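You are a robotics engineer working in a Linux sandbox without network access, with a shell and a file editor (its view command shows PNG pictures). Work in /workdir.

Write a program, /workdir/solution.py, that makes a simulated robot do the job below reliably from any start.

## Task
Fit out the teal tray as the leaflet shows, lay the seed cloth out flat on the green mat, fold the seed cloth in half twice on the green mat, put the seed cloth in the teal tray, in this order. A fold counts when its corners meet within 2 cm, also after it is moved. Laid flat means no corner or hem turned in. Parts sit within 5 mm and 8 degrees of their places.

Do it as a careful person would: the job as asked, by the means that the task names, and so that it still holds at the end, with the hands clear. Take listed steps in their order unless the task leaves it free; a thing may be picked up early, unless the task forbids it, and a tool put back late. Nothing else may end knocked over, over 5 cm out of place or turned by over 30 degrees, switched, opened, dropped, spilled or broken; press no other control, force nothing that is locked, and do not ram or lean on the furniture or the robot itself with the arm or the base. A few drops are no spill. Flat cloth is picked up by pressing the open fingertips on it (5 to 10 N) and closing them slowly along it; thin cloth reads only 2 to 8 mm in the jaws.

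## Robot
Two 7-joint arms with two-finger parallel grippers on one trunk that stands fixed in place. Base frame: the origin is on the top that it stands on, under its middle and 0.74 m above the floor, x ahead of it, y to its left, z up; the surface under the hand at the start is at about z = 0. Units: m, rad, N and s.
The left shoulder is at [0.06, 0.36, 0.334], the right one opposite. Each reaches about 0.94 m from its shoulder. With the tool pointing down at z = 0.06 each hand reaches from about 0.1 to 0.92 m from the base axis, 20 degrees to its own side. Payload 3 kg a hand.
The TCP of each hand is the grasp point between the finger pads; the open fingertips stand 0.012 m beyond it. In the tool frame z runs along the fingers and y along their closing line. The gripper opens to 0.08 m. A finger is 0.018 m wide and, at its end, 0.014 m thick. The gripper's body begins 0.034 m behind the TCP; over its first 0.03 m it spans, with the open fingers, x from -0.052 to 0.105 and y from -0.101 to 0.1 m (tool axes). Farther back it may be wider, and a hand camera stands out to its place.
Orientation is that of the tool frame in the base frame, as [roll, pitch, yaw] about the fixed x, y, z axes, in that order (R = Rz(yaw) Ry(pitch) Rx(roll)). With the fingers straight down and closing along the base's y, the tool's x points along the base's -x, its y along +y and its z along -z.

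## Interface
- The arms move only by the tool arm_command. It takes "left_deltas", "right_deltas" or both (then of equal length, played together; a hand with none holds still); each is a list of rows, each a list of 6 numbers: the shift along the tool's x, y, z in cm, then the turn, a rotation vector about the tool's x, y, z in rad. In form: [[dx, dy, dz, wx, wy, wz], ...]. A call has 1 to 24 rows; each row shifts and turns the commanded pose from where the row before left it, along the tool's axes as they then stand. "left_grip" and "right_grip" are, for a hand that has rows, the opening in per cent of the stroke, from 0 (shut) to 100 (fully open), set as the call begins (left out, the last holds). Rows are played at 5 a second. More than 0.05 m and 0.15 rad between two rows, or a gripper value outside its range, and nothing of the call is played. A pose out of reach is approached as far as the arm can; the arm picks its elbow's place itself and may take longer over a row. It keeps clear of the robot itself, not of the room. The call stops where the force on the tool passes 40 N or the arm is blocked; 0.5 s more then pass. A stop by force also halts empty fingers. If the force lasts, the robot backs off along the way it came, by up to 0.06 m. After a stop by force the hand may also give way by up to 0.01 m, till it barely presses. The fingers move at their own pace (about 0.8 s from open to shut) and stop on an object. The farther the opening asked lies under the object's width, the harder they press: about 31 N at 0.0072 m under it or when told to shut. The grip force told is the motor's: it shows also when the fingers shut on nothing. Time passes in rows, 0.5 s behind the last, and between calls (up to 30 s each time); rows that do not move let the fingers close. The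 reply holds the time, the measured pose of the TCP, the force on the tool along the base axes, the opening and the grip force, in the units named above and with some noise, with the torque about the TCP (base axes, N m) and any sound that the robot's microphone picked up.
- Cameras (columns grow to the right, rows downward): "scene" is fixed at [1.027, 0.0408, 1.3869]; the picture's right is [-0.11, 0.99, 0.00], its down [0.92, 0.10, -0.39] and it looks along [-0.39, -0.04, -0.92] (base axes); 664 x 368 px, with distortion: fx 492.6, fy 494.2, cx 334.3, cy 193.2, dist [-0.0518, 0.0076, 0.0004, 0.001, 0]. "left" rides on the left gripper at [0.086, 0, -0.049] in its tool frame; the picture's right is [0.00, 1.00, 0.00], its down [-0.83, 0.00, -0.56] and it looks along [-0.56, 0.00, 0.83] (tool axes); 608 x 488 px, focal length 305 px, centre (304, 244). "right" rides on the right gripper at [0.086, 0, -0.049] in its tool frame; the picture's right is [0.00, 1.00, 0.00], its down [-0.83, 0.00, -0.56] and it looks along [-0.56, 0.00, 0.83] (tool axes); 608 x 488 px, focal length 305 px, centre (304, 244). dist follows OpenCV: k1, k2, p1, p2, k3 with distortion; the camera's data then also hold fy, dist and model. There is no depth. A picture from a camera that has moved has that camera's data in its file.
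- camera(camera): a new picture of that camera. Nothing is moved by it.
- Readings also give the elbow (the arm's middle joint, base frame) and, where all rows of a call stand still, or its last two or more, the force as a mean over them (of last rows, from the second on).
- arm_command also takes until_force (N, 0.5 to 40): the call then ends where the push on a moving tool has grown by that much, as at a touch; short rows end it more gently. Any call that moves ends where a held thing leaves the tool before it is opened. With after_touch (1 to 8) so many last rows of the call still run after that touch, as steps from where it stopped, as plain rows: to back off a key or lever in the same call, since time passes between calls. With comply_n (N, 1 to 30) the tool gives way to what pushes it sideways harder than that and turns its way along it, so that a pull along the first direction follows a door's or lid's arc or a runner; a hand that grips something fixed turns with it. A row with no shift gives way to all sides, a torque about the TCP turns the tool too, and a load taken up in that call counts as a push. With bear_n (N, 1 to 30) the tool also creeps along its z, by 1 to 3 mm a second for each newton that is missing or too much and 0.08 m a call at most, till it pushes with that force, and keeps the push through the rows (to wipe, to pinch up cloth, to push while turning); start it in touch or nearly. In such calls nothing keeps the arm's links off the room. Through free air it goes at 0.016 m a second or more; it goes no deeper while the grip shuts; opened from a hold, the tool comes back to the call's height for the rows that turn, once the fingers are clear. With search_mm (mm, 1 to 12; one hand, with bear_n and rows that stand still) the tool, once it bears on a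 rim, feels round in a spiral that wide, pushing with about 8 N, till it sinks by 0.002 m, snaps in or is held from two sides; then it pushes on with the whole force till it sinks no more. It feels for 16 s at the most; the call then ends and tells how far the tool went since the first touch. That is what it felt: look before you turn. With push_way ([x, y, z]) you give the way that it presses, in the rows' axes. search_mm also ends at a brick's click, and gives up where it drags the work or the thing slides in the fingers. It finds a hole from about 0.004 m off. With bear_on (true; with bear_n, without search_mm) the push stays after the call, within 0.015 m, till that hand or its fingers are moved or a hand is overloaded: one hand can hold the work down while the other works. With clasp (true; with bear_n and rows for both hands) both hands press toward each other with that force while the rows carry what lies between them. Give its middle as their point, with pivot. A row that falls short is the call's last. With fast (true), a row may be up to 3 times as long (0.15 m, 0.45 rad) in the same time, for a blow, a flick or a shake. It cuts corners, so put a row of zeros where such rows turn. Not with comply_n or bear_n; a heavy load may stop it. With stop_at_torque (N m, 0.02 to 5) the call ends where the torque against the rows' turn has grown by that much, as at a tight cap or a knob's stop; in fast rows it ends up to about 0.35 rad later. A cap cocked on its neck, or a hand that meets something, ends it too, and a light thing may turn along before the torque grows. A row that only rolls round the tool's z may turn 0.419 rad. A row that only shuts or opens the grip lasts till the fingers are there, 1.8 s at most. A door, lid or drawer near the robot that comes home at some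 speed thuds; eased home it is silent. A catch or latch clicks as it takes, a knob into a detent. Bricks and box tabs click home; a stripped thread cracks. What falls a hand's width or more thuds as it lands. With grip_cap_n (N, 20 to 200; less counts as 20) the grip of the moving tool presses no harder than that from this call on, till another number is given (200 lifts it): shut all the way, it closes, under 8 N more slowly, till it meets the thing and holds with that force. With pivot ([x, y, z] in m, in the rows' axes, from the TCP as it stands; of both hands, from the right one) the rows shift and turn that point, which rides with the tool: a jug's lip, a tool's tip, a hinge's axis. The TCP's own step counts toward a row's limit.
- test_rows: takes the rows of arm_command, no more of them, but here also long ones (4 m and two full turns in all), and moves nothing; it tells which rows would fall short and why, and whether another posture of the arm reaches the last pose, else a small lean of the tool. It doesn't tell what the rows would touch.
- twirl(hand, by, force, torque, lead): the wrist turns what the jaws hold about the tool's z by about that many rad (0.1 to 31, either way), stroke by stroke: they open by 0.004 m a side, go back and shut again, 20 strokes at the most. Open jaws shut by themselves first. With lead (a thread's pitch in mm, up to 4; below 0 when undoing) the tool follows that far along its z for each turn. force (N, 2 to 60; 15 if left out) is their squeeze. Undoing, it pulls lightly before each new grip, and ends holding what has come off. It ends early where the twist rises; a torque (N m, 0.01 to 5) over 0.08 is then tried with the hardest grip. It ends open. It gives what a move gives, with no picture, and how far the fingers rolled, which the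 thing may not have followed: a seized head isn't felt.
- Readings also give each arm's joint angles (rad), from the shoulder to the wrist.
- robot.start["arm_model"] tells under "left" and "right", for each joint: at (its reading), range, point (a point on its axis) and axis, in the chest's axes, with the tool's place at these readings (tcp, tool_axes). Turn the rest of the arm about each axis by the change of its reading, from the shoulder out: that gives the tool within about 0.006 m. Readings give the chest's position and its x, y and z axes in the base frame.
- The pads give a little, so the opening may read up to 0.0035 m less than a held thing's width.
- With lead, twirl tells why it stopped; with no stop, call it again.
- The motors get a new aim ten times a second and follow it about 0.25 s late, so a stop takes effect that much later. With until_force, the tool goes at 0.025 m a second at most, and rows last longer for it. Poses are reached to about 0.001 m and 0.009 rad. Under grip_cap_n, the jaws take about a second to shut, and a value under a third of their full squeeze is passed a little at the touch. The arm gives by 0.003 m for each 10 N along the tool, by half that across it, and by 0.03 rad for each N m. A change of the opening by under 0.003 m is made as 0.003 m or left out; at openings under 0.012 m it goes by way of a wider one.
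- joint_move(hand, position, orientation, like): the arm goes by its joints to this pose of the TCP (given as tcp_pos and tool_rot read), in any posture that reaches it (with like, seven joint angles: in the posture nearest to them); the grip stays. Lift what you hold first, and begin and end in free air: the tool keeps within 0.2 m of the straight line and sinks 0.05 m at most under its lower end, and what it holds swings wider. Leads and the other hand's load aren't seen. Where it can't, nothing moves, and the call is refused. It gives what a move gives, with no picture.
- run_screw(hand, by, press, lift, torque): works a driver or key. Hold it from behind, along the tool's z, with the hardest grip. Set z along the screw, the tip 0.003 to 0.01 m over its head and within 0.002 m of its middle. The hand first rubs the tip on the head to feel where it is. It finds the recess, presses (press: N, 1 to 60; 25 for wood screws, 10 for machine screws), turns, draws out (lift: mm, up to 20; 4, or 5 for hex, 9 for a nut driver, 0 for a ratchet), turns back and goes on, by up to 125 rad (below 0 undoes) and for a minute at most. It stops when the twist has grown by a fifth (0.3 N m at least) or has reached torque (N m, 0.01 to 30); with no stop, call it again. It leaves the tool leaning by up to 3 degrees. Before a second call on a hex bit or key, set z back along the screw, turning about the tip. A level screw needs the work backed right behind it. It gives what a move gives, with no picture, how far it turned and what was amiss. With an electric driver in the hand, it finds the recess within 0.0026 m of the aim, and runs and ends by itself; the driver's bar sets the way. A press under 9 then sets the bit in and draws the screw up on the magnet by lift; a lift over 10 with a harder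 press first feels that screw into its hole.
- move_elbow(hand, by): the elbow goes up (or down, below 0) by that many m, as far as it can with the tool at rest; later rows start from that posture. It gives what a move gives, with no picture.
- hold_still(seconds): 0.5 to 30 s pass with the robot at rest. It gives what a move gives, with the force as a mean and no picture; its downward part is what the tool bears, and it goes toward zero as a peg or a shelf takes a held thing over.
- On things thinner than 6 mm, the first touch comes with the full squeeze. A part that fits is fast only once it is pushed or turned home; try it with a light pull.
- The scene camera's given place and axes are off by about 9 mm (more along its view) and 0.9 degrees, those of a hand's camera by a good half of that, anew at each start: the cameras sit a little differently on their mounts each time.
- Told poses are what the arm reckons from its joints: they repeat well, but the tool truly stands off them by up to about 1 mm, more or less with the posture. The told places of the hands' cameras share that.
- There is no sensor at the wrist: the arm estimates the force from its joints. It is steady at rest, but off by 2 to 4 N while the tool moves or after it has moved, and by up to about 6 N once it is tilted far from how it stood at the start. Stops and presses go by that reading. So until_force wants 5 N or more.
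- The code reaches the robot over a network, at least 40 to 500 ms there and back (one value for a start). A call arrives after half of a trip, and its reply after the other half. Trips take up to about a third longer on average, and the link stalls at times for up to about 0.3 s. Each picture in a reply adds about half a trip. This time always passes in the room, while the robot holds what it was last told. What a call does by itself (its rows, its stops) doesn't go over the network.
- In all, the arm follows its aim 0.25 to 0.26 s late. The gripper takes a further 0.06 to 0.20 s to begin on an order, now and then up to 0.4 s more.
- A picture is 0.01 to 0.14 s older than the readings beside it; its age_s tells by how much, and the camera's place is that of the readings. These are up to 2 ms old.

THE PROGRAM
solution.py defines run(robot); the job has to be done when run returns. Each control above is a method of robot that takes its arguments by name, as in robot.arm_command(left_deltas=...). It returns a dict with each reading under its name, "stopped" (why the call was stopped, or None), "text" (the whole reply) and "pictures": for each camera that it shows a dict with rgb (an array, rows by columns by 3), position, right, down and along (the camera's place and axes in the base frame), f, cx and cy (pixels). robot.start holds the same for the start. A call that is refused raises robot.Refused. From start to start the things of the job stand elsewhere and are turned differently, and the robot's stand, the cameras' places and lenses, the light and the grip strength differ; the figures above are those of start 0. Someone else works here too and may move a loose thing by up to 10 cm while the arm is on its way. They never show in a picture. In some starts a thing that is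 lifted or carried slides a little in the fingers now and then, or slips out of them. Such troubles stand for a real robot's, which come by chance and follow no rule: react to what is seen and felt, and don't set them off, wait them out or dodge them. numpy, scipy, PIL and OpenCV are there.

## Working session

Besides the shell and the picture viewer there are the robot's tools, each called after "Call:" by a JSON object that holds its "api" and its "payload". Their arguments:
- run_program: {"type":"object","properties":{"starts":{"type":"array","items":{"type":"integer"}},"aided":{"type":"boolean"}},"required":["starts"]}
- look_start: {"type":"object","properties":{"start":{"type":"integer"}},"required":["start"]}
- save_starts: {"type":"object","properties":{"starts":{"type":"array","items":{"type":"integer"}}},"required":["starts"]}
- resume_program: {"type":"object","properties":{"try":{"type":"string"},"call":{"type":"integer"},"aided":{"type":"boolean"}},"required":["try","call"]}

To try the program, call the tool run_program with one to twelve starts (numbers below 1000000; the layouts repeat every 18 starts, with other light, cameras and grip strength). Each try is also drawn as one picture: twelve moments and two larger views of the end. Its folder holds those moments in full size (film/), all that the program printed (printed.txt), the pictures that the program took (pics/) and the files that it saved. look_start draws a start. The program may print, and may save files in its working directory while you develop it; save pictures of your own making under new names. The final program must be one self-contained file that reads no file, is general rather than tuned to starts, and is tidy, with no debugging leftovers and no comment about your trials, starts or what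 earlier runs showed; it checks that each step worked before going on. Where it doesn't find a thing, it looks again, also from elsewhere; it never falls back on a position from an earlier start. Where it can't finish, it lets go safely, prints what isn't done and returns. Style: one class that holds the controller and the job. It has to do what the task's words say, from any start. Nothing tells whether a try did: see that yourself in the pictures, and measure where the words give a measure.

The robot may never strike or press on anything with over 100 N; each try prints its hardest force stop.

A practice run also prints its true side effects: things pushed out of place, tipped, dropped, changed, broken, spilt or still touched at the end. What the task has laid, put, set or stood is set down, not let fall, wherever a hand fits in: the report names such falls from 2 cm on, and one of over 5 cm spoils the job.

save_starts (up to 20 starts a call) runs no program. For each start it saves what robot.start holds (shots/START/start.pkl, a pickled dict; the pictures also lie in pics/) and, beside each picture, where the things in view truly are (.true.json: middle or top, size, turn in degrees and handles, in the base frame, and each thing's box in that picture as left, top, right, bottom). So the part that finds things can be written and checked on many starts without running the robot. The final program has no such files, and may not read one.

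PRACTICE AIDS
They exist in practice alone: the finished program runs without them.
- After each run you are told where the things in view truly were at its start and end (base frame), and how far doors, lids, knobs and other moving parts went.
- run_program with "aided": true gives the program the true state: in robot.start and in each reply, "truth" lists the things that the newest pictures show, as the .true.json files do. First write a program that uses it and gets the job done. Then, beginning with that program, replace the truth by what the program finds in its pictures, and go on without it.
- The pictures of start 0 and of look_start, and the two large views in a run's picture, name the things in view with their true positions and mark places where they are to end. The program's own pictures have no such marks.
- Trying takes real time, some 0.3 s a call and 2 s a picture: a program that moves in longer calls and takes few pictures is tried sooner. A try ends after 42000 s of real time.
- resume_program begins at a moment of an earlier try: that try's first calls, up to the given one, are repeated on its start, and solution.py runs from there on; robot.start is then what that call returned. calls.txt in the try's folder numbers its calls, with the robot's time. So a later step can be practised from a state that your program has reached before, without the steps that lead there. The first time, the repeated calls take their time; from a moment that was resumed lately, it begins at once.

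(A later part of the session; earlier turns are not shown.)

```bash
cd /workdir && cat src/g_cloth.py src/h_job.py
```

```text
    # ------------------------------------------------------------ handling the cloth

    def watch_pose(self, hand):
        return camera_pose(self.mat[:2] + [0.0, 0.2 * SIDE[hand]], 0.41, -SIDE[hand] * np.pi / 2, -0.05)

    def rest_pose(self, hand):
        return pose(self.mat[:2] + [-0.05, 0.38 * SIDE[hand]], 0.3, -SIDE[hand] * np.pi / 2)

    def apart(self, hand, p=None):
        """A pose above a low one, and to the hand's own side of it: the way on which two hands pass each other."""
        p = self.aim[hand] if p is None else p
        return pose(p[:2] + [0.0, 0.1 * SIDE[hand]], 0.22, *p[3:]) if p[2] < 0.2 else p

    def see_cloth(self):
        self.move({hand: [self.apart(hand), self.watch_pose(hand)] for hand in HANDS}, opening=STROKE)
        views = [self.look(hand) for hand in HANDS]
        self.unwind()
        self.leaflet = locate_leaflet(views, self.mat) or self.leaflet
        edge = cloth_outline(views, self.mat, self.leaflet)
        if edge is None:
            raise Trouble("the cloth was not found")
        return edge

    def can_press(self, hand, p, opening):
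        on_table = np.abs(p[1] - self.mat[1]) < 0.2 and p[0] < self.mat[0] + 0.2
        return (on_table and in_reach(hand, p) and np.linalg.norm(p[:2] - shoulder(hand)) > STIFF_RANGE
                and self.room_at(p, opening) > 0.003)

    def can_pinch(self, grips):
        """Whether both hands can make their pinches at once."""
        gap = min(gap_between(*(grips[hand].stages[k][0] for hand in HANDS)) for k in (0, -1))
        return gap > 0.015 and all(self.can_press(hand, grip.pose, grip.opening) for hand, grip in grips.items())

    def grips_at(self, hand, edge, tip):
        """The ways in which a hand can pinch a tip of the cloth, each with a cost."""
        grips = []
        for sign in (1, -1):
            near, hem, far = edge[(tip.index + sign * np.array([4, 10, 22])) % len(edge)]
            inward = sign * left_of(unit(far - near))
            width = chord(edge, hem, inward)
            for yaw in heading(far - near) + np.pi * np.arange(-2, 3):
                grips.append((0.0, hem_grip(hem, inward, yaw) if width > 0.03 else
                              plain_grip(hem + inward * width / 2, yaw, edge)))
        for yaw in heading(tip.inward) + np.pi * np.arange(-2, 3):
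            grips.append((0.5 * (tip.angle > 75), plain_grip(tip.point + 0.022 * tip.inward, yaw, edge)))
        return [(cost + sum(0.6 for p in self.misses if np.linalg.norm((p - grip.pose)[:4] * [1, 1, 0, 0.03]) < 0.012), grip)
                for cost, grip in grips if self.can_press(hand, grip.pose, grip.opening)]

    def press(self, poses, force):
        """Bring the fingertips down from just above their poses until they press on the cloth."""
        self.move(poses, step=0.013)
        self.stay(poses, 6, bear_n=force)
        LOG('pressed', self)

    def gather(self, grips, force):
        """Press the open fingertips on the cloth, close them slowly along it and lift a little."""
        pressing = {hand: grip for hand, grip in grips.items() if not grip.astride}
        for hand in grips.keys() - pressing.keys():
            self.lower(hand, raised(grips[hand].pose, -0.0088), 0.008)
            for _, gap in grips[hand].stages[1:]:
                self.stay([hand], 1, opening=gap)
        if pressing:
            self.press({hand: grip.pose for hand, grip in pressing.items()}, force)
        for stage in zip(*(grip.stages[1:] for grip in pressing.values())):
            self.move({hand: pose(p, self.aim[hand][2], *p[3:]) for hand, (p, _) in zip(pressing, stage)}, step=0.0112, rest=1,
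                      bear_n=force, **{hand + "_grip": 100 * gap / STROKE for hand, (_, gap) in zip(pressing, stage)})
            if any(np.linalg.norm(self.force(hand)) > 25 for hand in pressing) or "limit" in (self.state["stopped"] or ""):
                break
        LOG('pinch', self)
        self.stay(grips, 2, opening=0.0)
        self.move({hand: raised(self.aim[hand], 0.015) for hand in grips}, opening=0.0, rest=1)
        LOG('lifted', self)

    def pinch(self, grips, least=0.0008, tries=1, helped=False, force=8):
        """Pinch the cloth up with one hand or both; returns whether they hold enough of it.

        A hand that has no grip to make is taken out of the way, unless it helps.
        """
        paths = {} if helped else {hand: [self.rest_pose(hand)] * 2 for hand in HANDS}
        paths.update({hand: [self.apart(hand, grip.pose), raised(grip.pose, 0.12)] for hand, grip in grips.items()})
        self.move(paths)
        missed = grips
        for _ in range(tries):
            self.move({hand: raised(grip.pose, 0.025) for hand, grip in missed.items()}, rest=1,
                      **{hand + "_grip": 100 * grip.opening / STROKE for hand, grip in missed.items()})
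            if any(np.linalg.norm((self.aim[hand] - grip.pose)[:2]) > 0.006 for hand, grip in missed.items()):
                NOTE('   NOT THERE')
                break
            self.gather(missed, force)
            missed = {hand: grip for hand, grip in grips.items() if self.width(hand) < least}
            if not missed:
                return True
        self.misses += [grip.pose for grip in missed.values()]
        self.let_go(grips)
        return False

    def let_go(self, hands, lift=0.1):
        self.stay(hands, 1, opening=0.03)
        self.move({hand: raised(self.aim[hand], lift) for hand in hands}, rest=1)

    def sweep(self, hem, outward):
        """Smooth a hem out to a point: one finger pins the cloth while the opening jaws slide the other over it."""
        options = [(abs(yaw - self.aim[hand][3]) + 8 * np.linalg.norm(hem - self.aim[hand][:2]), hand, stroke_to(hem, outward, yaw))
                   for hand in HANDS for yaw in heading(outward) + np.pi * np.arange(-2.5, 3)]
        options = [(cost, hand, stroke) for cost, hand, stroke in options if all(self.can_press(hand, *stage) for stage in stroke)]
        if not options:
            NOTE('   no sweep', hem, outward)
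            return
        _, hand, stroke = min(options, key=lambda option: option[0])
        start = stroke[0][0]
        self.rise([OTHER[hand]])
        self.move({OTHER[hand]: self.rest_pose(OTHER[hand])})
        self.move({hand: [pose(self.aim[hand], max(self.aim[hand][2], 0.12), *self.aim[hand][3:]), raised(start, 0.1), raised(start, 0.035)]}, opening=0.0)
        self.press({hand: raised(start, 0.009)}, 6)
        for p, opening in stroke[1:]:
            self.move({hand: pose(p, self.aim[hand][2], *p[3:])}, step=0.0135, rest=1, opening=opening, bear_n=6)
        LOG('swept', self, [hand])
        self.move({hand: raised(self.aim[hand], 0.04)}, rest=1)

    # ------------------------------------------------------------ laying the cloth flat

    def choose_tip(self, edge):
        """The grip for one hand on the tip that sticks out most."""
        options = [(cost - 12 * np.linalg.norm(tip.point - edge.mean(0)) - 4 * tip.point[0] + 0.01 * tip.angle
                    + 0.4 * (way(grip.pose[3]) @ tip.inward < 0) + 0.1 * abs(grip.pose[3] + SIDE[hand] * 2.3)
                    - 6 * SIDE[hand] * self.mat[1], hand, grip)
                   for tip in cloth_tips(edge) for hand in HANDS for cost, grip in self.grips_at(hand, edge, tip)]
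        if not options:
            raise Trouble("no part of the cloth can be reached")
        _, hand, grip = min(options, key=lambda option: option[0])
        return {hand: grip}

    def choose_pair(self, edge, held):
        """The grips for both hands on the most promising two tips, or None."""
        pairs = [(pair_worth(edge, a, b, held), a, b) for a, b in combinations(cloth_tips(edge), 2)]
        best, choice = 0.25, None
        for worth, a, b in sorted(pairs, key=lambda pair: -pair[0]):
            for on_left, on_right in ((a, b), (b, a)) if worth > best else ():
                swing = wrap(np.pi / 2 - heading(on_left.point - on_right.point))
                for (cost_l, left), (cost_r, right) in product(self.grips_at("left", edge, on_left),
                                                               self.grips_at("right", edge, on_right)):
                    askew = abs(left.pose[3] + swing + np.pi / 2) + abs(right.pose[3] + swing - np.pi / 2)
                    score = worth - 0.3 * (cost_l + cost_r) - 0.07 * askew - 0.03 * abs(swing)
                    if score > best and abs(swing) < 2.0 and self.can_pinch({"left": left, "right": right}):
                        best, choice = score, {"left": left, "right": right}
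        return choice

    def whole_hem(self, shape):
        """The grips for both hands near the ends of a straight hem of full length, or None."""
        options = []
        for k, order, insets in product(range(4), (1, -1), product((0.02, 0.035, 0.05, 0.065), repeat=2)):
            along, length = unit(shape.sides[k]), shape.lengths[k]
            swing = wrap(np.pi / 2 - heading(order * along))
            askew = np.abs(unit(shape.sides[[k - 1, (k + 1) % 4]]) @ along).sum()
            if abs(length - CLOTH) < 0.018 and shape.dents[k][0] < 0.02 and askew < 0.45 and abs(swing) < 2.0:
                grips = {hand: hem_grip(shape.corners[k] + (length / 2 + order * SIDE[hand] * (length / 2 - inset)) * along,
                                        left_of(along), -swing - SIDE[hand] * np.pi / 2) for hand, inset in zip(HANDS, insets)}
                options.append((askew + 0.2 * abs(swing) + 5 * sum(insets), grips))
        return next((grips for _, grips in sorted(options, key=lambda option: option[0]) if self.can_pinch(grips)), None)

    def trail(self, hand):
        """Let the cloth hang from one hand, and trail it across the mat; returns where it was let go."""
        side, mat = SIDE[hand], self.mat[:2]
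        yaw = -side * 2.6
        self.move({OTHER[hand]: self.rest_pose(OTHER[hand])})
        start, end = mat + [0.18, 0.16 * side], mat + [-0.08, -0.15 * side]
        self.carry({hand: [raised(self.aim[hand], 0.04), pose(mat, 0.3, yaw), leaning(start, 0.43, yaw, 0.25)]}, rest=3)
        self.carry({hand: [pose(end + 0.15 * (start - end), 0.05, yaw), pose(end, 0.028, -side * np.pi)]}, step=0.03)
        self.let_go([hand])
        return [end]

    def spread(self):
        """Let the cloth hang taut between both hands, and draw it on to the mat; returns where it was let go.

        It is drawn in over the table's edge, which keeps the trailing hem from tucking under.
        """
        left, right = self.aim["left"], self.aim["right"]
        middle, span = (left[:2] + right[:2]) / 2, np.linalg.norm(left[:2] - right[:2])
        start = heading(left - right)
        swing = wrap(np.pi / 2 - start)
        askew = {hand: np.clip(self.aim[hand][3] + swing + SIDE[hand] * np.pi / 2, -1.5, 1.5) for hand in HANDS}

        def line(ahead, z, width, share, lean=0.0):
            return {hand: leaning(self.mat[:2] + [ahead, SIDE[hand] * width / 2], z,
                                  share * askew[hand] - SIDE[hand] * np.pi / 2, lean) for hand in HANDS}

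        share = next((k for k in (1.0, 0.7, 0.4) if gap_between(*line(0.0, 0.4, span, k).values()) > 0.03), 0.0)
        top = line(0.03, 0.38, span, share)
        self.carry({hand: [pose(middle + k * (self.mat[:2] + [0.03, 0.0] - middle) + SIDE[hand] * span / 2 * way(start + k * swing),
                                0.03 + 0.35 * k ** 0.7, self.aim[hand][3] + k * (top[hand][3] - self.aim[hand][3]))
                           for k in (0.03, 0.25, 0.5, 0.75, 1.0)] for hand in HANDS})
        LOG('up', self)
        self.carry(line(0.03, 0.38, 1.4 * CLOTH, share), step=0.01, until_force=5)
        LOG('stretched', self)
        span = min(self.aim["left"][1] - self.aim["right"][1] - 0.005, CLOTH + 0.015)
        ends = product(np.arange(-0.105 if span < CLOTH else -0.045, -0.04, 0.005), (0.0, -0.15, -0.3))
        end, lean = next(((ahead, lean) for ahead, lean in ends
                          if min(map(self.room_at, line(ahead, 0.018, span, share, lean).values())) > 0.008), (-0.04, 0.0))
        self.carry(line(0.25, 0.34, span, share, 0.35), step=0.025, rest=2)
        self.carry({hand: [line(ahead, z, span, share, tilt)[hand]
                           for ahead, z, tilt in ((0.25, 0.24, 0.35), (0.2, 0.17, 0.35), (end + 0.06, 0.045, 0.0))]
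                    for hand in HANDS}, step=0.025)
        self.carry(line(end, 0.018, span, share, lean), step=0.015)
        LOG('laid', self)
        held = [self.aim[hand][:2] for hand in HANDS]
        self.let_go(HANDS, 0.13)
        return held

    def smooth(self, edge):
        """Sweep out the rolled hems and corners of an open cloth, as long as that helps; returns its outline after that."""
        tried, areas = [], []
        for _ in range(SWEEPS):
            shape = shape_of(edge)
            areas.append(shape.area)
            flaws = [(hem, outward) for hem, outward in flaws_of(shape)
                     if not any(np.linalg.norm(hem - old) < 0.06 and outward @ old_way > 0.9 for old, old_way in tried)]
            if not flaws or not is_open(shape) or lies_flat(shape) or (len(areas) > 4 and areas[-1] < areas[-5] + 0.01):
                break
            SHOW(self, edge, {'left': stroke_to(*flaws[0], heading(flaws[0][1]) + np.pi / 2)[-1][0]}, 'sweep')
            tried.append(flaws[0])
            self.sweep(*flaws[0])
            edge = self.see_cloth()
        return edge

    def lay_flat(self):
        """Open the cloth out pass by pass; returns its outline once it lies flat."""
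        held, areas = [], []
        for _ in range(PASSES):
            edge = self.smooth(self.see_cloth())
            shape = shape_of(edge)
            if lies_flat(shape):
                SHOW(self, edge, {}, 'FLAT')
                return edge
            areas.append(shape.area)
            stuck = len(areas) > 7 or (len(areas) > 3 and max(areas[-4:]) < min(0.65, areas[-4] + 0.05))
            grips = self.whole_hem(shape) if shape.area > 0.7 and not stuck and not self.misses else None
            grips = grips or (self.choose_pair(edge, held) if shape.area > 0.19 and not stuck else None)
            grips = grips or self.choose_tip(edge)
            SHOW(self, edge, {h: g.pose for h, g in grips.items()})
            if not self.pinch(grips):
                continue
            self.misses = []
            try:
                held = self.spread() if len(grips) == 2 else self.trail(*grips)
            except Trouble:
                LOG('slip', self)
                held = self.recover_cloth()
            if len(held) < 2:
                areas = []
        raise Trouble("the cloth would not lie flat")

    def recover_cloth(self):
        """After a slip or a stop, trail the cloth out with a hand that still holds it, or at least set it down on the mat."""
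        holding = [hand for hand in HANDS if self.holds(hand) and self.width(hand) < 0.02]
        if holding:
            hand = min(holding, key=self.width)
            self.stay([OTHER[hand]], 1, opening=STROKE)
            with suppress(Trouble):
                return self.trail(hand)
            self.set_down(hand)
        self.let_go(HANDS)
        return []

    # ------------------------------------------------------------ folding the cloth

    def fold_once(self, edge):
        """Lift the cloth by both ends of its middle line till the halves hang together, and draw it on to the mat.

        Where the cloth is out of square, the line is turned to bring its corners nearer together.
        Returns whether the hands got hold of it.
        """
        corners = hem_crossings(edge)
        left, right = (hem_of(corners, SIDE[hand] * np.pi / 2).middle for hand in HANDS)
        middle, line = (left + right) / 2, heading(left - right) + 0.7 * skew_of(edge) / CLOTH
        reach = (edge[np.abs(cross(way(line), edge - middle)) < 0.015] - middle) @ way(line)
        middle = middle + (reach.max() + reach.min()) / 2 * way(line)
        span = np.ptp(reach) - 0.04

        def through(*stops):
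            return {hand: [leaning(self.mat[:2] + [ahead, SIDE[hand] * span / 2], z, -SIDE[hand] * np.pi / 2, lean)
                           for ahead, z, lean in stops] for hand in HANDS}

        grips = {hand: plain_grip(middle + SIDE[hand] * span / 2 * way(line), line - np.pi * (hand == "left")) for hand in HANDS}
        SHOW(self, edge, {h: g.pose for h, g in grips.items()}, 'fold')
        if not self.can_pinch(grips):
            raise Trouble("the cloth lies out of reach for the first fold")
        if not self.pinch(grips, tries=3):
            return False
        CN(self, 'pinched')
        self.carry({hand: raised(self.aim[hand], 0.06) for hand in HANDS}, step=0.015)
        self.carry(through((0.12, 0.2, 0.0), (0.25, 0.19, 0.3), (0.25, 0.11, 0.3)), step=0.02, rest=2)
        CN(self, 'up')
        self.carry(through((0.2, 0.075, 0.3), (0.02, 0.035, 0.0), (-0.03, 0.022, 0.0)), step=0.015)
        CN(self, 'laid')
        self.let_go(HANDS)
        return True

    def take_ridge(self, edge):
        """Get hold of the once folded cloth at both ends of its middle line; returns whether that worked.

        The left hand raises the middle of the spine. Both layers then stand up together in a ridge,
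        which the right hand takes from its sides, without pressing on the table.
        """
        spine, hems = (hem_of(hem_crossings(edge), facing).middle for facing in (np.pi, 0.0))
        line = heading(hems - spine)
        grip = plain_grip(spine + 0.011 * way(line), line, pitch=0.36)
        astride = pose(spine + 0.122 * way(line), 0.029, line + np.pi, 0.5)
        SHOW(self, edge, {'left': grip.pose, 'right': astride}, 'fold')
        if not (self.can_press("left", grip.pose, grip.opening) and in_reach("right", astride)):
            raise Trouble("the cloth lies out of reach for the second fold")
        if not self.pinch({"left": grip}, tries=3):
            return False
        self.carry({"left": pose(grip.pose, 0.07, line, 0.5)}, step=0.01, rest=1)
        self.move({"right": [self.apart("right", astride), backed(astride, 0.1), backed(astride, 0.035)]}, opening=RIDGE_OPENING, rest=1)
        self.move({"right": astride}, step=0.012, rest=1)
        HEMV(self, 'astride')
        for gap in closing(RIDGE_OPENING)[1:]:
            self.stay(["right"], 2, opening=gap)
        LOG('lifted', self); HEMV(self, 'pinched')
        if self.width("right") < FOUR_LAYERS:
            self.let_go(["right"])
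            self.move({"left": grip.pose}, step=0.015)
            self.let_go(["left"])
            return False
        return True

    def fold_again(self, edge):
        """Lift the folded cloth by its middle line, turn it and draw it on to the mat; returns whether the hands got hold of it."""
        if not self.take_ridge(edge):
            return False
        left, right = self.aim["left"], self.aim["right"]
        middle, span, turn = (left + right)[:2] / 2, np.linalg.norm((left - right)[:3]) - 0.001, left[3] + np.pi / 2

        def both(point, z, yaw=0.0, lean=0.0, lying=0.0):
            poses = {hand: leaning(point + SIDE[hand] * span / 2 * left_of(way(yaw)), z, yaw - SIDE[hand] * np.pi / 2, lean)
                     + [0, 0, 0, 0, pitch, 0] for hand, pitch in zip(HANDS, (0.38, 0.3))}
            poses["left"][:3] += RIDGE_DEPTH * np.array([-lying, 0.0, 1 - lying])
            return poses

        def through(*stops):
            return {hand: [both(*stop)[hand] for stop in stops] for hand in HANDS}

        def ahead(by):
            return self.mat[:2] + [by, 0.0]

        self.carry(through((middle, 0.065, turn), (middle, 0.175, turn)), step=0.014, rest=1)
        self.carry(through(*((middle + k * (ahead(0.12) - middle), 0.175, (1 - k) * turn) for k in np.linspace(0, 1, 9)[1:])),
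                   step=0.02, rest=3)
        FULL(self, 'turned', 'right')
        self.carry(through((ahead(0.275), 0.175, 0.0, 0.3), (ahead(0.275), 0.095, 0.0, 0.3)), step=0.02, rest=2)
        self.carry(through((ahead(0.2), 0.065, 0.0, 0.3, 0.3), (ahead(0.08), 0.035, 0.0, 0.2, 0.8), (ahead(0.03), 0.027, 0.0, 0.15, 1.0)),
                   step=0.015)
        LOG('laid', self); CN(self, 'laid')
        self.let_go(HANDS)
        return True

    def fold(self, edge):
        """Fold the flat cloth twice; its middle ends as the rear left corner."""
        NOTE('   skew %.1f' % (1000 * skew_of(edge)))
        for folds, make in ((1, self.fold_once), (2, self.fold_again)):
            for _ in range(GIVE_UP):
                made = make(edge)
                edge = self.see_cloth()
                CN(self, 'FOLDED' if made else 'MISSED', 0, False)
                if made:
                    break
            if not is_folded(edge, folds):
                SHOW(self, edge, {}, 'BAD')
                raise Trouble("a fold did not come out square")

    # ------------------------------------------------------------ putting the cloth in the tray

    def take_stack(self):
        """Take the folded cloth by its closed corner, which points to the left and the rear."""
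        for _ in range(GIVE_UP):
            edge = self.see_cloth()
            corners = hem_crossings(edge)
            corner = corners[np.argmax(corners @ way(2.0))]
            inward = unit(corners.mean(0) - corner)
            grip = plain_grip(corner + 0.02 * inward, heading(inward), edge, opening=WIDE_OPENING)
            SHOW(self, edge, {'left': grip.pose}, 'take')
            if self.room_at(grip.pose, grip.opening) > 0.003 and self.pinch({"left": grip}, 0.002):
                return
        raise Trouble("the folded cloth could not be picked up")

    def stow(self):
        """Draw the folded cloth over the rim and into the tray, its closed corner first."""
        def in_tray(x, y, z, yaw, roll=0.0):
            return beside(self.tray, (x, y), z) + [0, 0, 0, yaw, 0, roll]

        for _ in range(GIVE_UP):
            self.see_tray("left")
            self.take_stack()
            CN(self, 'taken')
            self.carry({"left": [raised(self.aim["left"], 0.01), in_tray(0.06, -0.16, 0.058, -1.5)]}, step=0.015, rest=1)
            if self.tray_stayed("left"):
                break
            self.let_go(["left"])
        else:
            raise Trouble("the tray would not stay in its place")
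        CN(self, 'near', 0, False)
        self.carry({"left": [in_tray(0.09, -0.05, 0.056, -1.6), in_tray(0.03, -0.012, 0.052, -0.9, -0.25),
                             in_tray(-0.052, 0.066, 0.048, -0.78, -0.3)]}, step=0.015, rest=1)
        LOG('stowed', self, ['left']); CN(self, 'stowed')
        self.let_go(["left"])
        edge = self.see_cloth_in_tray()
        CN(self, 'END', 0, False); self._views = self._views[-1:] * 2; SHOW(self, edge, {}, 'end', 0.25)
        if edge is None or np.abs((edge - self.tray[:2]) @ turned(self.tray[3])[:2, :2]).max() > TRAY[0] / 2 - 0.008:
            raise Trouble("the cloth does not lie within the tray")
        NOTE('   in tray', is_folded(edge, 2), np.round(1000 * (hem_crossings(edge) - self.tray[:2]) @ turned(self.tray[3])[:2, :2]).tolist())

    def see_cloth_in_tray(self):
        """The outline of what lies of the cloth over the tray, or None."""
        self.move({"left": self.aim["left"]}, opening=STROKE)
        self.see_tray("left")
        self.travel("left", camera_pose(beside(self.tray, (0.0, 0.02), 0.0), 0.3, self.tray[3] - np.pi / 2, -0.3))
        return outline_in_tray(self.look("left"), self.tray)

    def unfold(self):
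        """Take the cloth by its top layer, wherever it lies, and trail it out on the mat."""
        if any(0.0008 < self.width(hand) < 0.02 for hand in HANDS) and self.recover_cloth():
            return
        for attempt in range(GIVE_UP):
            edge = self.see_cloth_in_tray()
            if edge is not None and area_of(edge) > 0.012:
                seat = min(SLOTS[1:3], key=lambda slot: abs(slot + 0.026 - cross(way(self.tray[3]), edge.mean(0) - self.tray[:2])))
                hand, place = "left", beside(self.tray, (0.04 - 0.02 * attempt, seat), 0.0)
                grip = plain_grip(place, self.tray[3] - np.pi / 2)
                grip.pose[2] += TRAY_FLOOR + LATH[2] + 0.006
            else:
                edge = self.see_cloth()
                corner = edge[np.argmax(edge @ way(-np.pi / 4))]
                hand, place = "right", corner + (0.04 + 0.015 * attempt) * unit(edge.mean(0) - corner)
                grip = plain_grip(place, np.pi / 2)
                if not self.can_press(hand, grip.pose, grip.opening):
                    return
            if self.pinch({hand: grip}):
                self.move({hand: raised(self.aim[hand], 0.2)}, step=0.025)
                self.recover_cloth()
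                return

    # ------------------------------------------------------------ the job

    def handle_cloth(self):
        """Lay the cloth flat, fold it and put it in the tray; what comes out badly is begun afresh."""
        for remaining in reversed(range(FRESH_STARTS)):
            self.done, self.misses = 1, []
            edge = self.lay_flat()
            try:
                self.done = 2
                self.fold(edge)
                self.done = 3
                self.stow()
                self.done = 4
                return
            except Trouble as trouble:
                NOTE('TROUBLE', trouble)
                if not remaining:
                    raise
                self.unfold()

    def withdraw(self):
        """Set down whatever a hand still holds, and take both hands clear."""
        holding = [hand for hand in HANDS if self.holds(hand) and self.state[hand + "_grasp_force"] > 2]
        if holding and self.mat is not None:
            hand, other = holding[0], OTHER[holding[0]]
            self.stay([other], 1, opening=STROKE)
            self.move({other: [self.apart(other), self.rest_pose(other)]})
            self.set_down(hand)
        self.rise(HANDS)
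        self.stay(HANDS, 2, opening=STROKE)

    def work(self):
        try:
            self.survey()
            self.fit_laths()
            self.fit_label()
            self.rise(HANDS)
            NOTE('PARTS DONE')
            self.handle_cloth()
        except (Trouble, self.robot.Refused) as trouble:
            print(f"Stopped, because {trouble}. Not done: {'; '.join(STEPS[self.done:])}.")
        self.withdraw()


def run(robot):
    SproutingTrayJob(robot).work()
```

```bash
cd /workdir && cat src/d_cloth_vision.py dev/dbg.py; cat dev/r_all.py dev/r_twice.py dev/r_cloth.py
```

```text
# ---------------------------------------------------------------- the cloth

def pale_mask(rgb, bright):
    """Cream cloth and paper, as against the grey table, the mat, wood and the tray."""
    red, blue = chroma(rgb, 1.0)
    return ((cv2.GaussianBlur(rgb[..., 0], (0, 0), 1.0) > bright) | (blue - red > 0.07)) & (blue - red < 0.34) & (red < 0.08)


def locate_leaflet(views, mat):
    """The line of the leaflet's foot, as its outward normal and its distance along that, or None."""
    grid = table_grid(mat[:2] + [-0.36, -0.26], mat[:2] + [-0.08, 0.26], 0.002)
    falls = []
    for view in views:
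        light = hide_fingers(view, np.log(cv2.GaussianBlur(view.rgb[..., 0], (0, 0), 1.0) + 4))
        light = sample(light, project(view, at(grid, 0.0)), np.nan)
        falls.append(np.clip((light[:-4] - light[4:]) / 0.15, -1, 1))
    fall = np.nan_to_num(np.fmin.reduce(falls))
    points = grid[2:-2]
    off_mat_edge = np.abs((points - mat[:2]) @ way(mat[2]) + mat[3] / 2) > 0.007
    points, fall = points[(fall > 0.3) & off_mat_edge], fall[(fall > 0.3) & off_mat_edge]
    lines = []
    for angle in np.radians(np.arange(-35, 35.1, 0.5)):
        votes = np.convolve(np.histogram(points @ way(angle), 250, (0.1, 0.6), weights=fall)[0], np.ones(4), "same")
        lines.append((votes.max(), angle, 0.104 + 0.002 * votes.argmax()))
    votes, angle, depth = max(lines)
    return SimpleNamespace(normal=way(angle), depth=depth) if votes > 200 else None


def cloth_outline(views, mat, leaflet):
    """The outline of the cloth on the table, anticlockwise in 2 mm steps, or None."""
    grid = table_grid(mat[:2] - [0.26, 0.32], mat[:2] + [0.22, 0.32], 0.001)
    on_mat = np.abs((grid - mat[:2]) @ turned(mat[2])[:2, :2]).max(-1) < mat[3] / 2 - 0.003
    maps = []
    for view in views:
        pixels = project(view, at(grid, 0.002))
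        smooth = cv2.GaussianBlur(view.rgb, (0, 0), 0.7)
        redness = hide_fingers(view, (smooth[..., 0] + 4) / (smooth[..., 1] + 4))
        over_mat = np.clip((sample(redness, pixels, np.nan) - 0.80) / 0.24, 0, 1)
        light = np.median(np.append(sample(smooth[..., 0], pixels)[on_mat & (over_mat > 0.9)], 255.0))
        over_table = sample(hide_fingers(view, pale_mask(view.rgb, 0.88 * light)), pixels, np.nan)
        maps.append(np.where(on_mat, over_mat, over_table))
    maps = np.array(maps)
    cloth = (np.nan_to_num(maps, nan=1.0).min(0) > 0.5) & np.isfinite(maps).any(0)
    if leaflet is not None:
        cloth &= grid @ leaflet.normal > leaflet.depth + 0.004
    cloth = cv2.morphologyEx(cloth.astype(np.uint8), cv2.MORPH_CLOSE, np.ones((3, 3)))
    cloth = cv2.morphologyEx(cloth, cv2.MORPH_OPEN, np.ones((4, 4)), anchor=(1, 1))
    count, labels = cv2.connectedComponents(cloth)
    if count < 2:
        return None
    return evened(contour_of(labels == 1 + np.bincount(labels[on_mat], minlength=count)[1:].argmax(), grid))


def outline_in_tray(view, tray):
    """The outline of the cloth as far as it lies over the tray, or None."""
    grid = table_grid(tray[:2] - 0.16, tray[:2] + 0.16, 0.001)
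    red, blue = chroma(view.rgb, 0.8)
    pale = sample(hide_fingers(view, (blue - red > -0.2) & (blue - red < 0.45)), project(view, at(grid, 0.022))) > 0.5
    pale &= covered(grid - tray[:2], tray[3], TRAY - 0.004, 0.001) > 0.5
    return evened(contour_of(cv2.morphologyEx(pale.astype(np.uint8), cv2.MORPH_OPEN, np.ones((9, 9))), grid))


def evened(edge):
    """A contour made smooth and anticlockwise, in 2 mm steps, or None if it is too small for the cloth."""
    if edge is None or abs(area_of(edge)) < 0.002:
        return None
    edge = edge if area_of(edge) > 0 else edge[::-1]
    edge = np.mean([np.roll(edge, k, 0) for k in (-1, 0, 1)], 0)
    run = np.append(0, np.cumsum(np.linalg.norm(np.roll(edge, -1, 0) - edge, axis=1)))
    steps = np.linspace(0, run[-1], round(run[-1] / 0.002), endpoint=False)
    return np.column_stack([np.interp(steps, run, np.append(edge[:, k], edge[0, k])) for k in (0, 1)])


def inner_angles(edge, span):
    ahead, behind = np.roll(edge, -span, 0) - edge, np.roll(edge, span, 0) - edge
    return np.degrees(np.arctan2(cross(ahead, behind), (ahead * behind).sum(1)) % (2 * np.pi))


def cloth_tips(edge):
    """The outline's pointed places, each with how much it looks like a free corner of the cloth."""
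    fine, coarse = inner_angles(edge, 8), inner_angles(edge, 17)
    mean = 0.6 * fine + 0.4 * coarse
    lowest = np.min([np.roll(mean, k) for k in range(-9, 10)], 0)
    tips = []
    for k in np.flatnonzero((mean <= lowest) & (mean < 158)):
        inward = unit(unit(edge[(k + 14) % len(edge)] - edge[k]) + unit(edge[k - 14] - edge[k]))
        square = np.exp(-((fine[k] - 96) / 16) ** 2 - ((coarse[k] - 92) / 13) ** 2)
        sharp = 0.45 / (1 + np.exp((min(fine[k], coarse[k]) - 100) / 8))
        tips.append(SimpleNamespace(index=k, point=edge[k], inward=inward, angle=mean[k],
                                    corner=max(square, sharp, 0.03)))
    return tips


def hem_between(edge, a, b):
    """How far the outline strays from the straight line between two of its tips."""
    if (b.index - a.index) % len(edge) > len(edge) / 2:
        a, b = b, a
    part = np.roll(edge, -a.index, 0)[:(b.index - a.index) % len(edge) + 1]
    return np.abs(cross(unit(b.point - a.point), part - a.point)).max()


def four_corners(edge):
    """The corners of a roughly rectangular outline, anticlockwise."""
    turn = np.radians(cv2.minAreaRect(edge.astype(np.float32))[2])
    return np.array([edge[np.argmax(edge @ way(turn + (k + 0.5) * np.pi / 2))] for k in range(4)])


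def hem_crossings(edge):
    """Where the straight lines of a rectangular outline's sides cross; unlike its corners, these don't curl."""
    corners, lines = four_corners(edge), []
    for a, b in zip(corners, np.roll(corners, -1, 0)):
        off = edge - (a + b) / 2
        side = edge[(np.abs(off @ unit(b - a)) < 0.42 * np.linalg.norm(b - a)) & (np.abs(cross(unit(b - a), off)) < 0.025)]
        *along, x, y = cv2.fitLine(1000 * np.vstack([a, side, b]).astype(np.float32), cv2.DIST_HUBER, 0, 0.01, 0.001).ravel()
        lines.append([*left_of(along), left_of(along) @ [x, y] / 1000])
    pairs = np.stack([np.roll(lines, 1, 0), lines], 1)
    return np.linalg.solve(pairs[..., :2], pairs[..., 2:])[..., 0]


def shape_of(edge):
    """An outline as a quadrangle: its corners, their angles, its sides and the deepest dent in each."""
    corners = four_corners(edge)
    places = [np.argmin(np.linalg.norm(edge - corner, axis=1)) for corner in corners]
    sides = np.roll(corners, -1, 0) - corners
    dents = []
    for place, following, side in zip(places, np.roll(places, -1), sides):
        part = np.roll(edge, -place, 0)[:(following - place) % len(edge) + 1]
        depths = cross(unit(side), part - part[0])
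        dents.append((depths.max(), part[depths.argmax()]))
    return SimpleNamespace(corners=corners, angles=inner_angles(edge, 8)[places], sides=sides,
                           lengths=np.linalg.norm(sides, axis=1), dents=dents, area=area_of(edge) / CLOTH ** 2)


def is_open(shape):
    return shape.area > 0.82 and shape.lengths.min() > CLOTH - 0.075 and max(depth for depth, _ in shape.dents) < 0.04


def lies_flat(shape):
    return (shape.area > 0.97 and shape.lengths.min() > CLOTH - 0.019 and shape.angles.max() < 122
            and max(depth for depth, _ in shape.dents) < 0.009)


def is_folded(edge, folds):
    """Whether an outline is that of the cloth folded squarely in half, once or twice."""
    sides = np.sort(cv2.minAreaRect(1000 * edge.astype(np.float32))[1]) / 1000
    excess = sides - CLOTH / np.array([2, folds])
    NOTE('   box', np.round(sides * 1000), round(area_of(edge) / sides.prod(), 3))
    return -0.014 < excess.min() and excess.max() < 0.005 + 0.013 * folds and area_of(edge) > (0.97 - 0.025 * folds) * sides.prod()


def flaws_of(shape):
    """Where an open cloth falls short of its square: the points that its hems should reach, each with the way out."""
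    flaws = []
    for k, (corner, side, length, (depth, dent)) in enumerate(zip(shape.corners, shape.sides, shape.lengths, shape.dents)):
        along, lack = unit(side), min(CLOTH - length, 0.02)
        inward = left_of(along)
        if shape.angles[k] > 114:
            outward = unit(unit(shape.sides[k - 1]) - along)
            flaws.append((0, corner + 0.012 * outward, outward))
        if lack > 0.01:
            flaws += [(1, corner + 0.018 * inward - lack * along, -along), (1, corner + side + 0.018 * inward + lack * along, along)]
        if depth > 0.007:
            flaws.append((2, dent - depth * inward, -inward))
    return [flaw[1:] for flaw in sorted(flaws, key=lambda flaw: (flaw[0], flaw[2][0]))]


def end_of(corners, direction):
    """The two corners that lie farthest in a direction, the left one first."""
    pair = corners[np.argsort(corners @ direction)[2:]]
    return pair[np.argsort(-pair @ left_of(direction))]


def hem_of(corners, facing):
    """The side of a quadrangle that faces about one way: its middle, its length and the way it truly faces."""
    left, right = end_of(corners, way(facing))
    return SimpleNamespace(middle=(left + right) / 2, length=np.linalg.norm(left - right),
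                           facing=facing + wrap(heading(left - right) - np.pi / 2 - facing))


def skew_of(edge):
    """How far the front hem of a flat cloth lies to the left of its rear hem."""
    front, left, rear, right = (hem_of(hem_crossings(edge), k * np.pi / 2).middle for k in range(4))
    return (front - rear) @ unit(left - right)


def encloses(edge, point):
    return cv2.pointPolygonTest(edge.astype(np.float32), (float(point[0]), float(point[1])), False) >= 0


def chord(edge, point, direction):
    """How far the cloth reaches from a point of its outline, up to 6 cm."""
    return next((d for d in np.arange(0.008, 0.06, 0.002) if not encloses(edge, point + d * direction)), 0.06)


def pair_worth(edge, a, b, held):
    """How much stretching the cloth between two tips promises, given where it was last let go.

    The best is two neighbouring corners. Next come the two ends of a long roll, which are opposite
    corners and let the other two hang out, and then a corner and a far point of its hem. The tip
    that trailed last is a corner, and the line to it from a single held point a diagonal.
    """
    span = np.linalg.norm(a.point - b.point)
    if span > 1.15 * CLOTH and area_of(edge) < 0.5 * CLOTH ** 2 and len(held) < 2:
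        return 1.0
    if not 0.13 < span < 1.07 * CLOTH:
        return 0.0
    corner, was_held, aside = [a.corner, b.corner], [False, False], 1.0
    if len(held):
        away = np.linalg.norm(edge - held[0], axis=1) if len(held) == 1 else np.abs(cross(unit(held[0] - held[1]), edge - held[1]))
        for k, tip in enumerate((a, b)):
            trailing = np.clip(1 - (away.max() - away[tip.index]) / 0.06, 0, 1)
            was_held[k] = away[tip.index] < 0.045
            corner[k] = 0.6 * corner[k] if was_held[k] else max(corner[k], 0.9 * trailing * (tip.angle < 125))
        if len(held) == 1:
            axis = unit(edge[away.argmax()] - held[0])
            aside = np.clip(max(abs(cross(axis, tip.point - held[0])) for tip in (a, b)) / 0.08, 0.1, 1)
    straight = np.exp(-(hem_between(edge, a, b) / 0.018) ** 2)
    neighbours = corner[0] * corner[1] * np.exp(-((span - CLOTH) / 0.05) ** 2)
    worth = min(span / CLOTH, 1) * (0.25 + max(corner)) * (0.55 + 0.45 * straight) + neighbours + 0.3 * min(corner)
    return worth * aside * (0.3 if all(was_held) else 1.0)

import pickle, time
_T0 = time.time()
_N = [0]
def LOG(tag, job, hands=HANDS):
    s = job.state
    print('%6.1f %-9s' % (s['time'], tag), *['%s %s F%s w%.1f g%.0f |' % (h[0], np.round(np.array(s[h + '_tcp_pos']) * 1000).astype(int), np.round(job.force(h)).astype(int), job.width(h) * 1000, s[h + '_grasp_force']) for h in hands], (s['stopped'] or '')[:110], 'rt%d' % (time.time() - _T0), file=open('log.txt', 'a'))
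PASSES = 14; FRESH_STARTS = 2
def NOTE(*a, **k):
    print(*a, file=open('log.txt', 'a'), **k)
_move = SproutingTrayJob.move
def move(self, paths, **k):
    goal = {h: np.atleast_2d(p)[-1].copy() for h, p in paths.items()}
    r = _move(self, paths, **k)
    for h in paths:
        if self.state[h + '_elbow'][0] < -0.035: NOTE('ELBOW', h, self.state[h + '_elbow'], np.round(goal[h], 2))
    if r and 'limit' in r: NOTE('FORCE', k, self.state['text'][:900].replace('\n', ' | '))
    for h in paths:
        off = np.linalg.norm((self.measured(h) - goal[h])[:3])
        if (r or off > 0.008) and 'until_force' not in k and 'bear_n' not in k:
            NOTE('%6.1f SHORT' % self.state['time'], h, np.round(goal[h], 3), 'off %.0f' % (off * 1000), np.round(self.state[h + '_joint angles'], 2), self.state[h + '_elbow'], (r or '')[:150], '||', ' '.join(l for l in self.state['text'].split('\n') if not l.startswith(('left_','right_','time','chest')))[:400])
    return r
SproutingTrayJob.move = move
_unw = SproutingTrayJob.unwind
def unwind(self):
    e = {h: np.array(self.state[h + '_joint angles']) for h in HANDS}
    _unw(self)
    for h in HANDS:
        if abs(e[h][2]) > 0.55: NOTE('   unwind', h, np.round(e[h], 2), np.round(self.state[h + '_joint angles'], 2), np.round(1000 * (self.measured(h) - self.aim[h])))
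SproutingTrayJob.unwind = unwind
_look = SproutingTrayJob.look
def look(self, hand):
    cam = self.robot.camera
    class R:
        def camera(_, camera):
            r = cam(camera=camera); self._truth = r.get('truth'); return r
    robot, self.robot = self.robot, R()
    try: v = _look(self, hand)
    finally: self.robot = robot
    self._views = getattr(self, '_views', [])[-3:] + [v]
    return v
SproutingTrayJob.look = look
def TRUE(job, name='seed cloth'):
    return [t for t in (getattr(job, '_truth', None) or []) if t['name'] == name]
def SHOW(job, edge, poses={}, text='', dy=0):
    _N[0] += 1
    lo = job.mat[:2] - [0.23, 0.25 - dy]
    grid = table_grid(lo, job.mat[:2] + [0.23, 0.25 + dy], 0.001)
    a, b = [sample(v.rgb, project(v, at(grid, 0.002))) for v in job._views[-2:]]
    im = np.clip(np.where(grid[..., 1:] > job.mat[1], a, b), 0, 255).astype(np.uint8)
    px = lambda p: (int(round((p[1] - lo[1]) * 1000)), int(round((p[0] - lo[0]) * 1000)))
    if edge is not None:
        for p in edge[::2]: cv2.circle(im, px(p), 0, (0, 0, 255), -1)
        for t in cloth_tips(edge):
            cv2.putText(im, '%d %.1f' % (t.angle, t.corner), px(t.point), 0, 0.4, (0, 0, 160), 1)
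        text += ' area %.2f' % (area_of(edge) / CLOTH ** 2)
        sh = shape_of(edge); NOTE('   shape', np.round(sh.lengths * 1000), np.round(sh.angles), np.round([1000 * d for d, _ in sh.dents]))
    for h, p in poses.items():
        d = tool_axes(p)[:2, 1] * 0.022
        cv2.line(im, px(p[:2] - d), px(p[:2] + d), (255, 0, 0) if h == 'left' else (255, 0, 255), 2)
        cv2.line(im, px(p[:2]), px(p[:2] + tool_axes(p)[:2, 0] * 0.05), (255, 0, 0) if h == 'left' else (255, 0, 255), 1)
    tr = TRUE(job)
    for t in tr:
        for k, c in enumerate(t['own_corners']): cv2.circle(im, px(c), 4, (255, 120, 0), 2)
        text += ' open %.2f' % t['lies_open']
        c = np.array(t['own_corners'])
        NOTE('   corners', np.round(c * 1000).astype(int).tolist(), 'sides', np.round(np.linalg.norm(c - np.roll(c, 1, 0), axis=1) * 1000), t['lies_open'], t['top_z'])
    cv2.putText(im, '%d %s' % (_N[0], text), (3, 452), 0, 0.7, (255, 255, 0), 2)
    cv2.imwrite('show_%02d.png' % _N[0], im[..., ::-1])
    pickle.dump(dict(edge=edge, truth=tr, mat=job.mat, leaflet=job.leaflet, gains=job.gains, mounts=job.mounts, tray=job.tray, board=job.board, laths=job.laths, label=job.label, poses=poses, aim=job.aim), open('show_%02d.pkl' % _N[0], 'wb'))
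    NOTE('show', _N[0], text)
def RESUME(robot):
    import base64
    d = pickle.loads(base64.b64decode(_STATE))
    job = SproutingTrayJob.__new__(SproutingTrayJob)
    st = robot.hold_still(seconds=0.5)
    job.__init__(SimpleNamespace(start=st)); job.robot = robot
    for k in ('mat', 'leaflet', 'gains', 'mounts', 'tray', 'aim', 'board', 'laths', 'label'):
        if k in d: setattr(job, k, d[k])
    job.aim = {h: job.measured(h) for h in HANDS}
    job._truth = d['truth']
    if job.tray is not None and len(job.tray) == 3: job.tray = pose(job.tray, 0.0155, job.tray[2])
    return job
_S = [0]
def SNAP(job, tag, cams=HANDS):
    _S[0] += 1
    ims = []
    for c in cams:
        r = job.robot.camera(camera=c)
        if r.get('truth'): job._truth = r['truth']
        im = np.array(r['pictures'][c]['rgb'])
        im = im[130:450, 104:504] if c != 'scene' else cv2.resize(im, (577, 320))
        ims.append(im)
    im = np.ascontiguousarray(np.hstack(ims)[..., ::-1])
    cv2.putText(im, '%d %s' % (_S[0], tag), (3, 310), 0, 0.6, (0, 0, 255), 2)
    cv2.imwrite('snap_%02d.png' % _S[0], im)
    for t in TRUE(job): NOTE('   snap', _S[0], tag, np.round(np.array(t['own_corners']) * 1000).astype(int).tolist(), t['lies_open'], t['top_z'])
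def CORNERS(job):
    return np.array(TRUE(job)[0]['own_corners'])[:, :2]
def TRUE_TRAY(job):
    for st in (job._truth or []), (job.robot.start.get('truth') or []):
        for t in st:
            if t['name'] == 'teal tray' and 'centre' in t:
                yaw = np.radians(t['yaw'] - 90); job.tray = pose(np.array(t['centre'][:2]) + 0.007 * way(yaw), 0.0155, yaw); return
def TRAYERR(job):
    tt = [t for t in TRUE(job, 'teal tray') if 'top' in t]
    NOTE('   tray', np.round(job.tray[:2] * 1000, 1), '%.1f' % np.degrees(job.tray[3]), *[(t['top'], t['yaw']) for t in tt])
def PARTS(job):
    NOTE('%6.1f round' % job.state['time'], 'board', None if job.board is None else np.round(job.board[:4], 3), 'rt%d' % (time.time() - _T0))
    if job.tray is not None: TRAYERR(job)
    for l in job.laths: NOTE('     lath', np.round(l[:3] * 1000), np.round(np.degrees(l[3:])), None if job.tray is None else slot_of(l, job.tray))
def CN(job, tag, ahead=0.0, look=True):
    if look: job.look('left')
    for t in TRUE(job):
        c = np.array(t['own_corners']); d = np.linalg.norm(c[:, None] - c, axis=-1)[np.triu_indices(4, 1)]
        NOTE('   CN', tag, str(np.round(c * 1000).astype(int).tolist()).replace(' ', ''), 'pairs %.0f %.0f all %.0f' % (*np.sort(d)[:2] * 1000, d.max() * 1000), t['top_z'])
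_C = [0]
def CORNERVIEW(job, hand, edge, z):
    _C[0] += 1
    c = four_corners(edge); corner = c[np.argmax(c @ way(-np.pi / 4))]
    t = hem_of(c, 0.0).facing; P = corner + 0.028 * way(t + 0.75 * np.pi)
    job.move({OTHER[hand]: job.rest_pose(OTHER[hand])})
    views = []
    for p in (pose(P, z + 0.07, t + (np.pi if hand == 'right' else -np.pi)), camera_pose(P, z + 0.14, t + (np.pi if hand == 'right' else -np.pi), -0.59), pose(P, z + 0.07, min(t, 0.1 if hand == 'left' else 1) + np.pi / 2)):
        job.move({hand: [pose(job.aim[hand], 0.2, *job.aim[hand][3:]), pose(p, 0.2, *p[3:]), p]}, rest=1)
        views.append(job.look(hand))
    job.move({hand: pose(job.aim[hand], 0.2, 0.0)})
    for v in views: v.rgb = v.rgb.astype(np.float16)
    pickle.dump(dict(views=[vars(v) for v in views], edge=edge, z=z, truth=TRUE(job), corner=corner, t=t), open('corner_%02d.pkl' % _C[0], 'wb'))
    cv2.imwrite('corner_%02d.png' % _C[0], np.clip(np.hstack([v.rgb[100:420, 124:484] for v in views]), 0, 255).astype(np.uint8)[..., ::-1])
def FULL(job, tag, c):
    _S[0] += 1
    r = job.robot.camera(camera=c); job._truth = r.get('truth') or job._truth
    im = np.ascontiguousarray(np.array(r['pictures'][c]['rgb'])[::-1, ::-1, ::-1])
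    cv2.putText(im, '%d %s' % (_S[0], tag), (3, 470), 0, 0.8, (0, 0, 255), 2)
    cv2.imwrite('snap_%02d.png' % _S[0], im); CN(job, tag, 0, False)

def HEMV(job, tag, c='right'):
    _S[0] += 1
    r = job.robot.camera(camera=c); job._truth = r.get('truth') or job._truth
    im = cv2.resize(np.ascontiguousarray(np.array(r['pictures'][c]['rgb'])[::-1, ::-1, ::-1][30:335, 114:494]), (608, 488))
    cv2.putText(im, '%d %s w%.1f' % (_S[0], tag, 1000 * job.width(c)), (3, 470), 0, 1.0, (0, 0, 255), 2)
    cv2.imwrite('snap_%02d.png' % _S[0], im); CN(job, tag, 0, False)


_hc = SproutingTrayJob.handle_cloth
def handle_cloth(self):
    _hc(self); NOTE('ROUND DONE'); self.unfold(); NOTE('UNFOLDED'); _hc(self); NOTE('ROUND DONE')
SproutingTrayJob.handle_cloth = handle_cloth

def _parts(self):
    self.look_round()
    self.label = None if self.board is None else beside(self.board, HOLDER, BOARD[2] + PLATE_HEIGHT)
SproutingTrayJob.fit_laths = _parts
SproutingTrayJob.fit_label = lambda self: None
```

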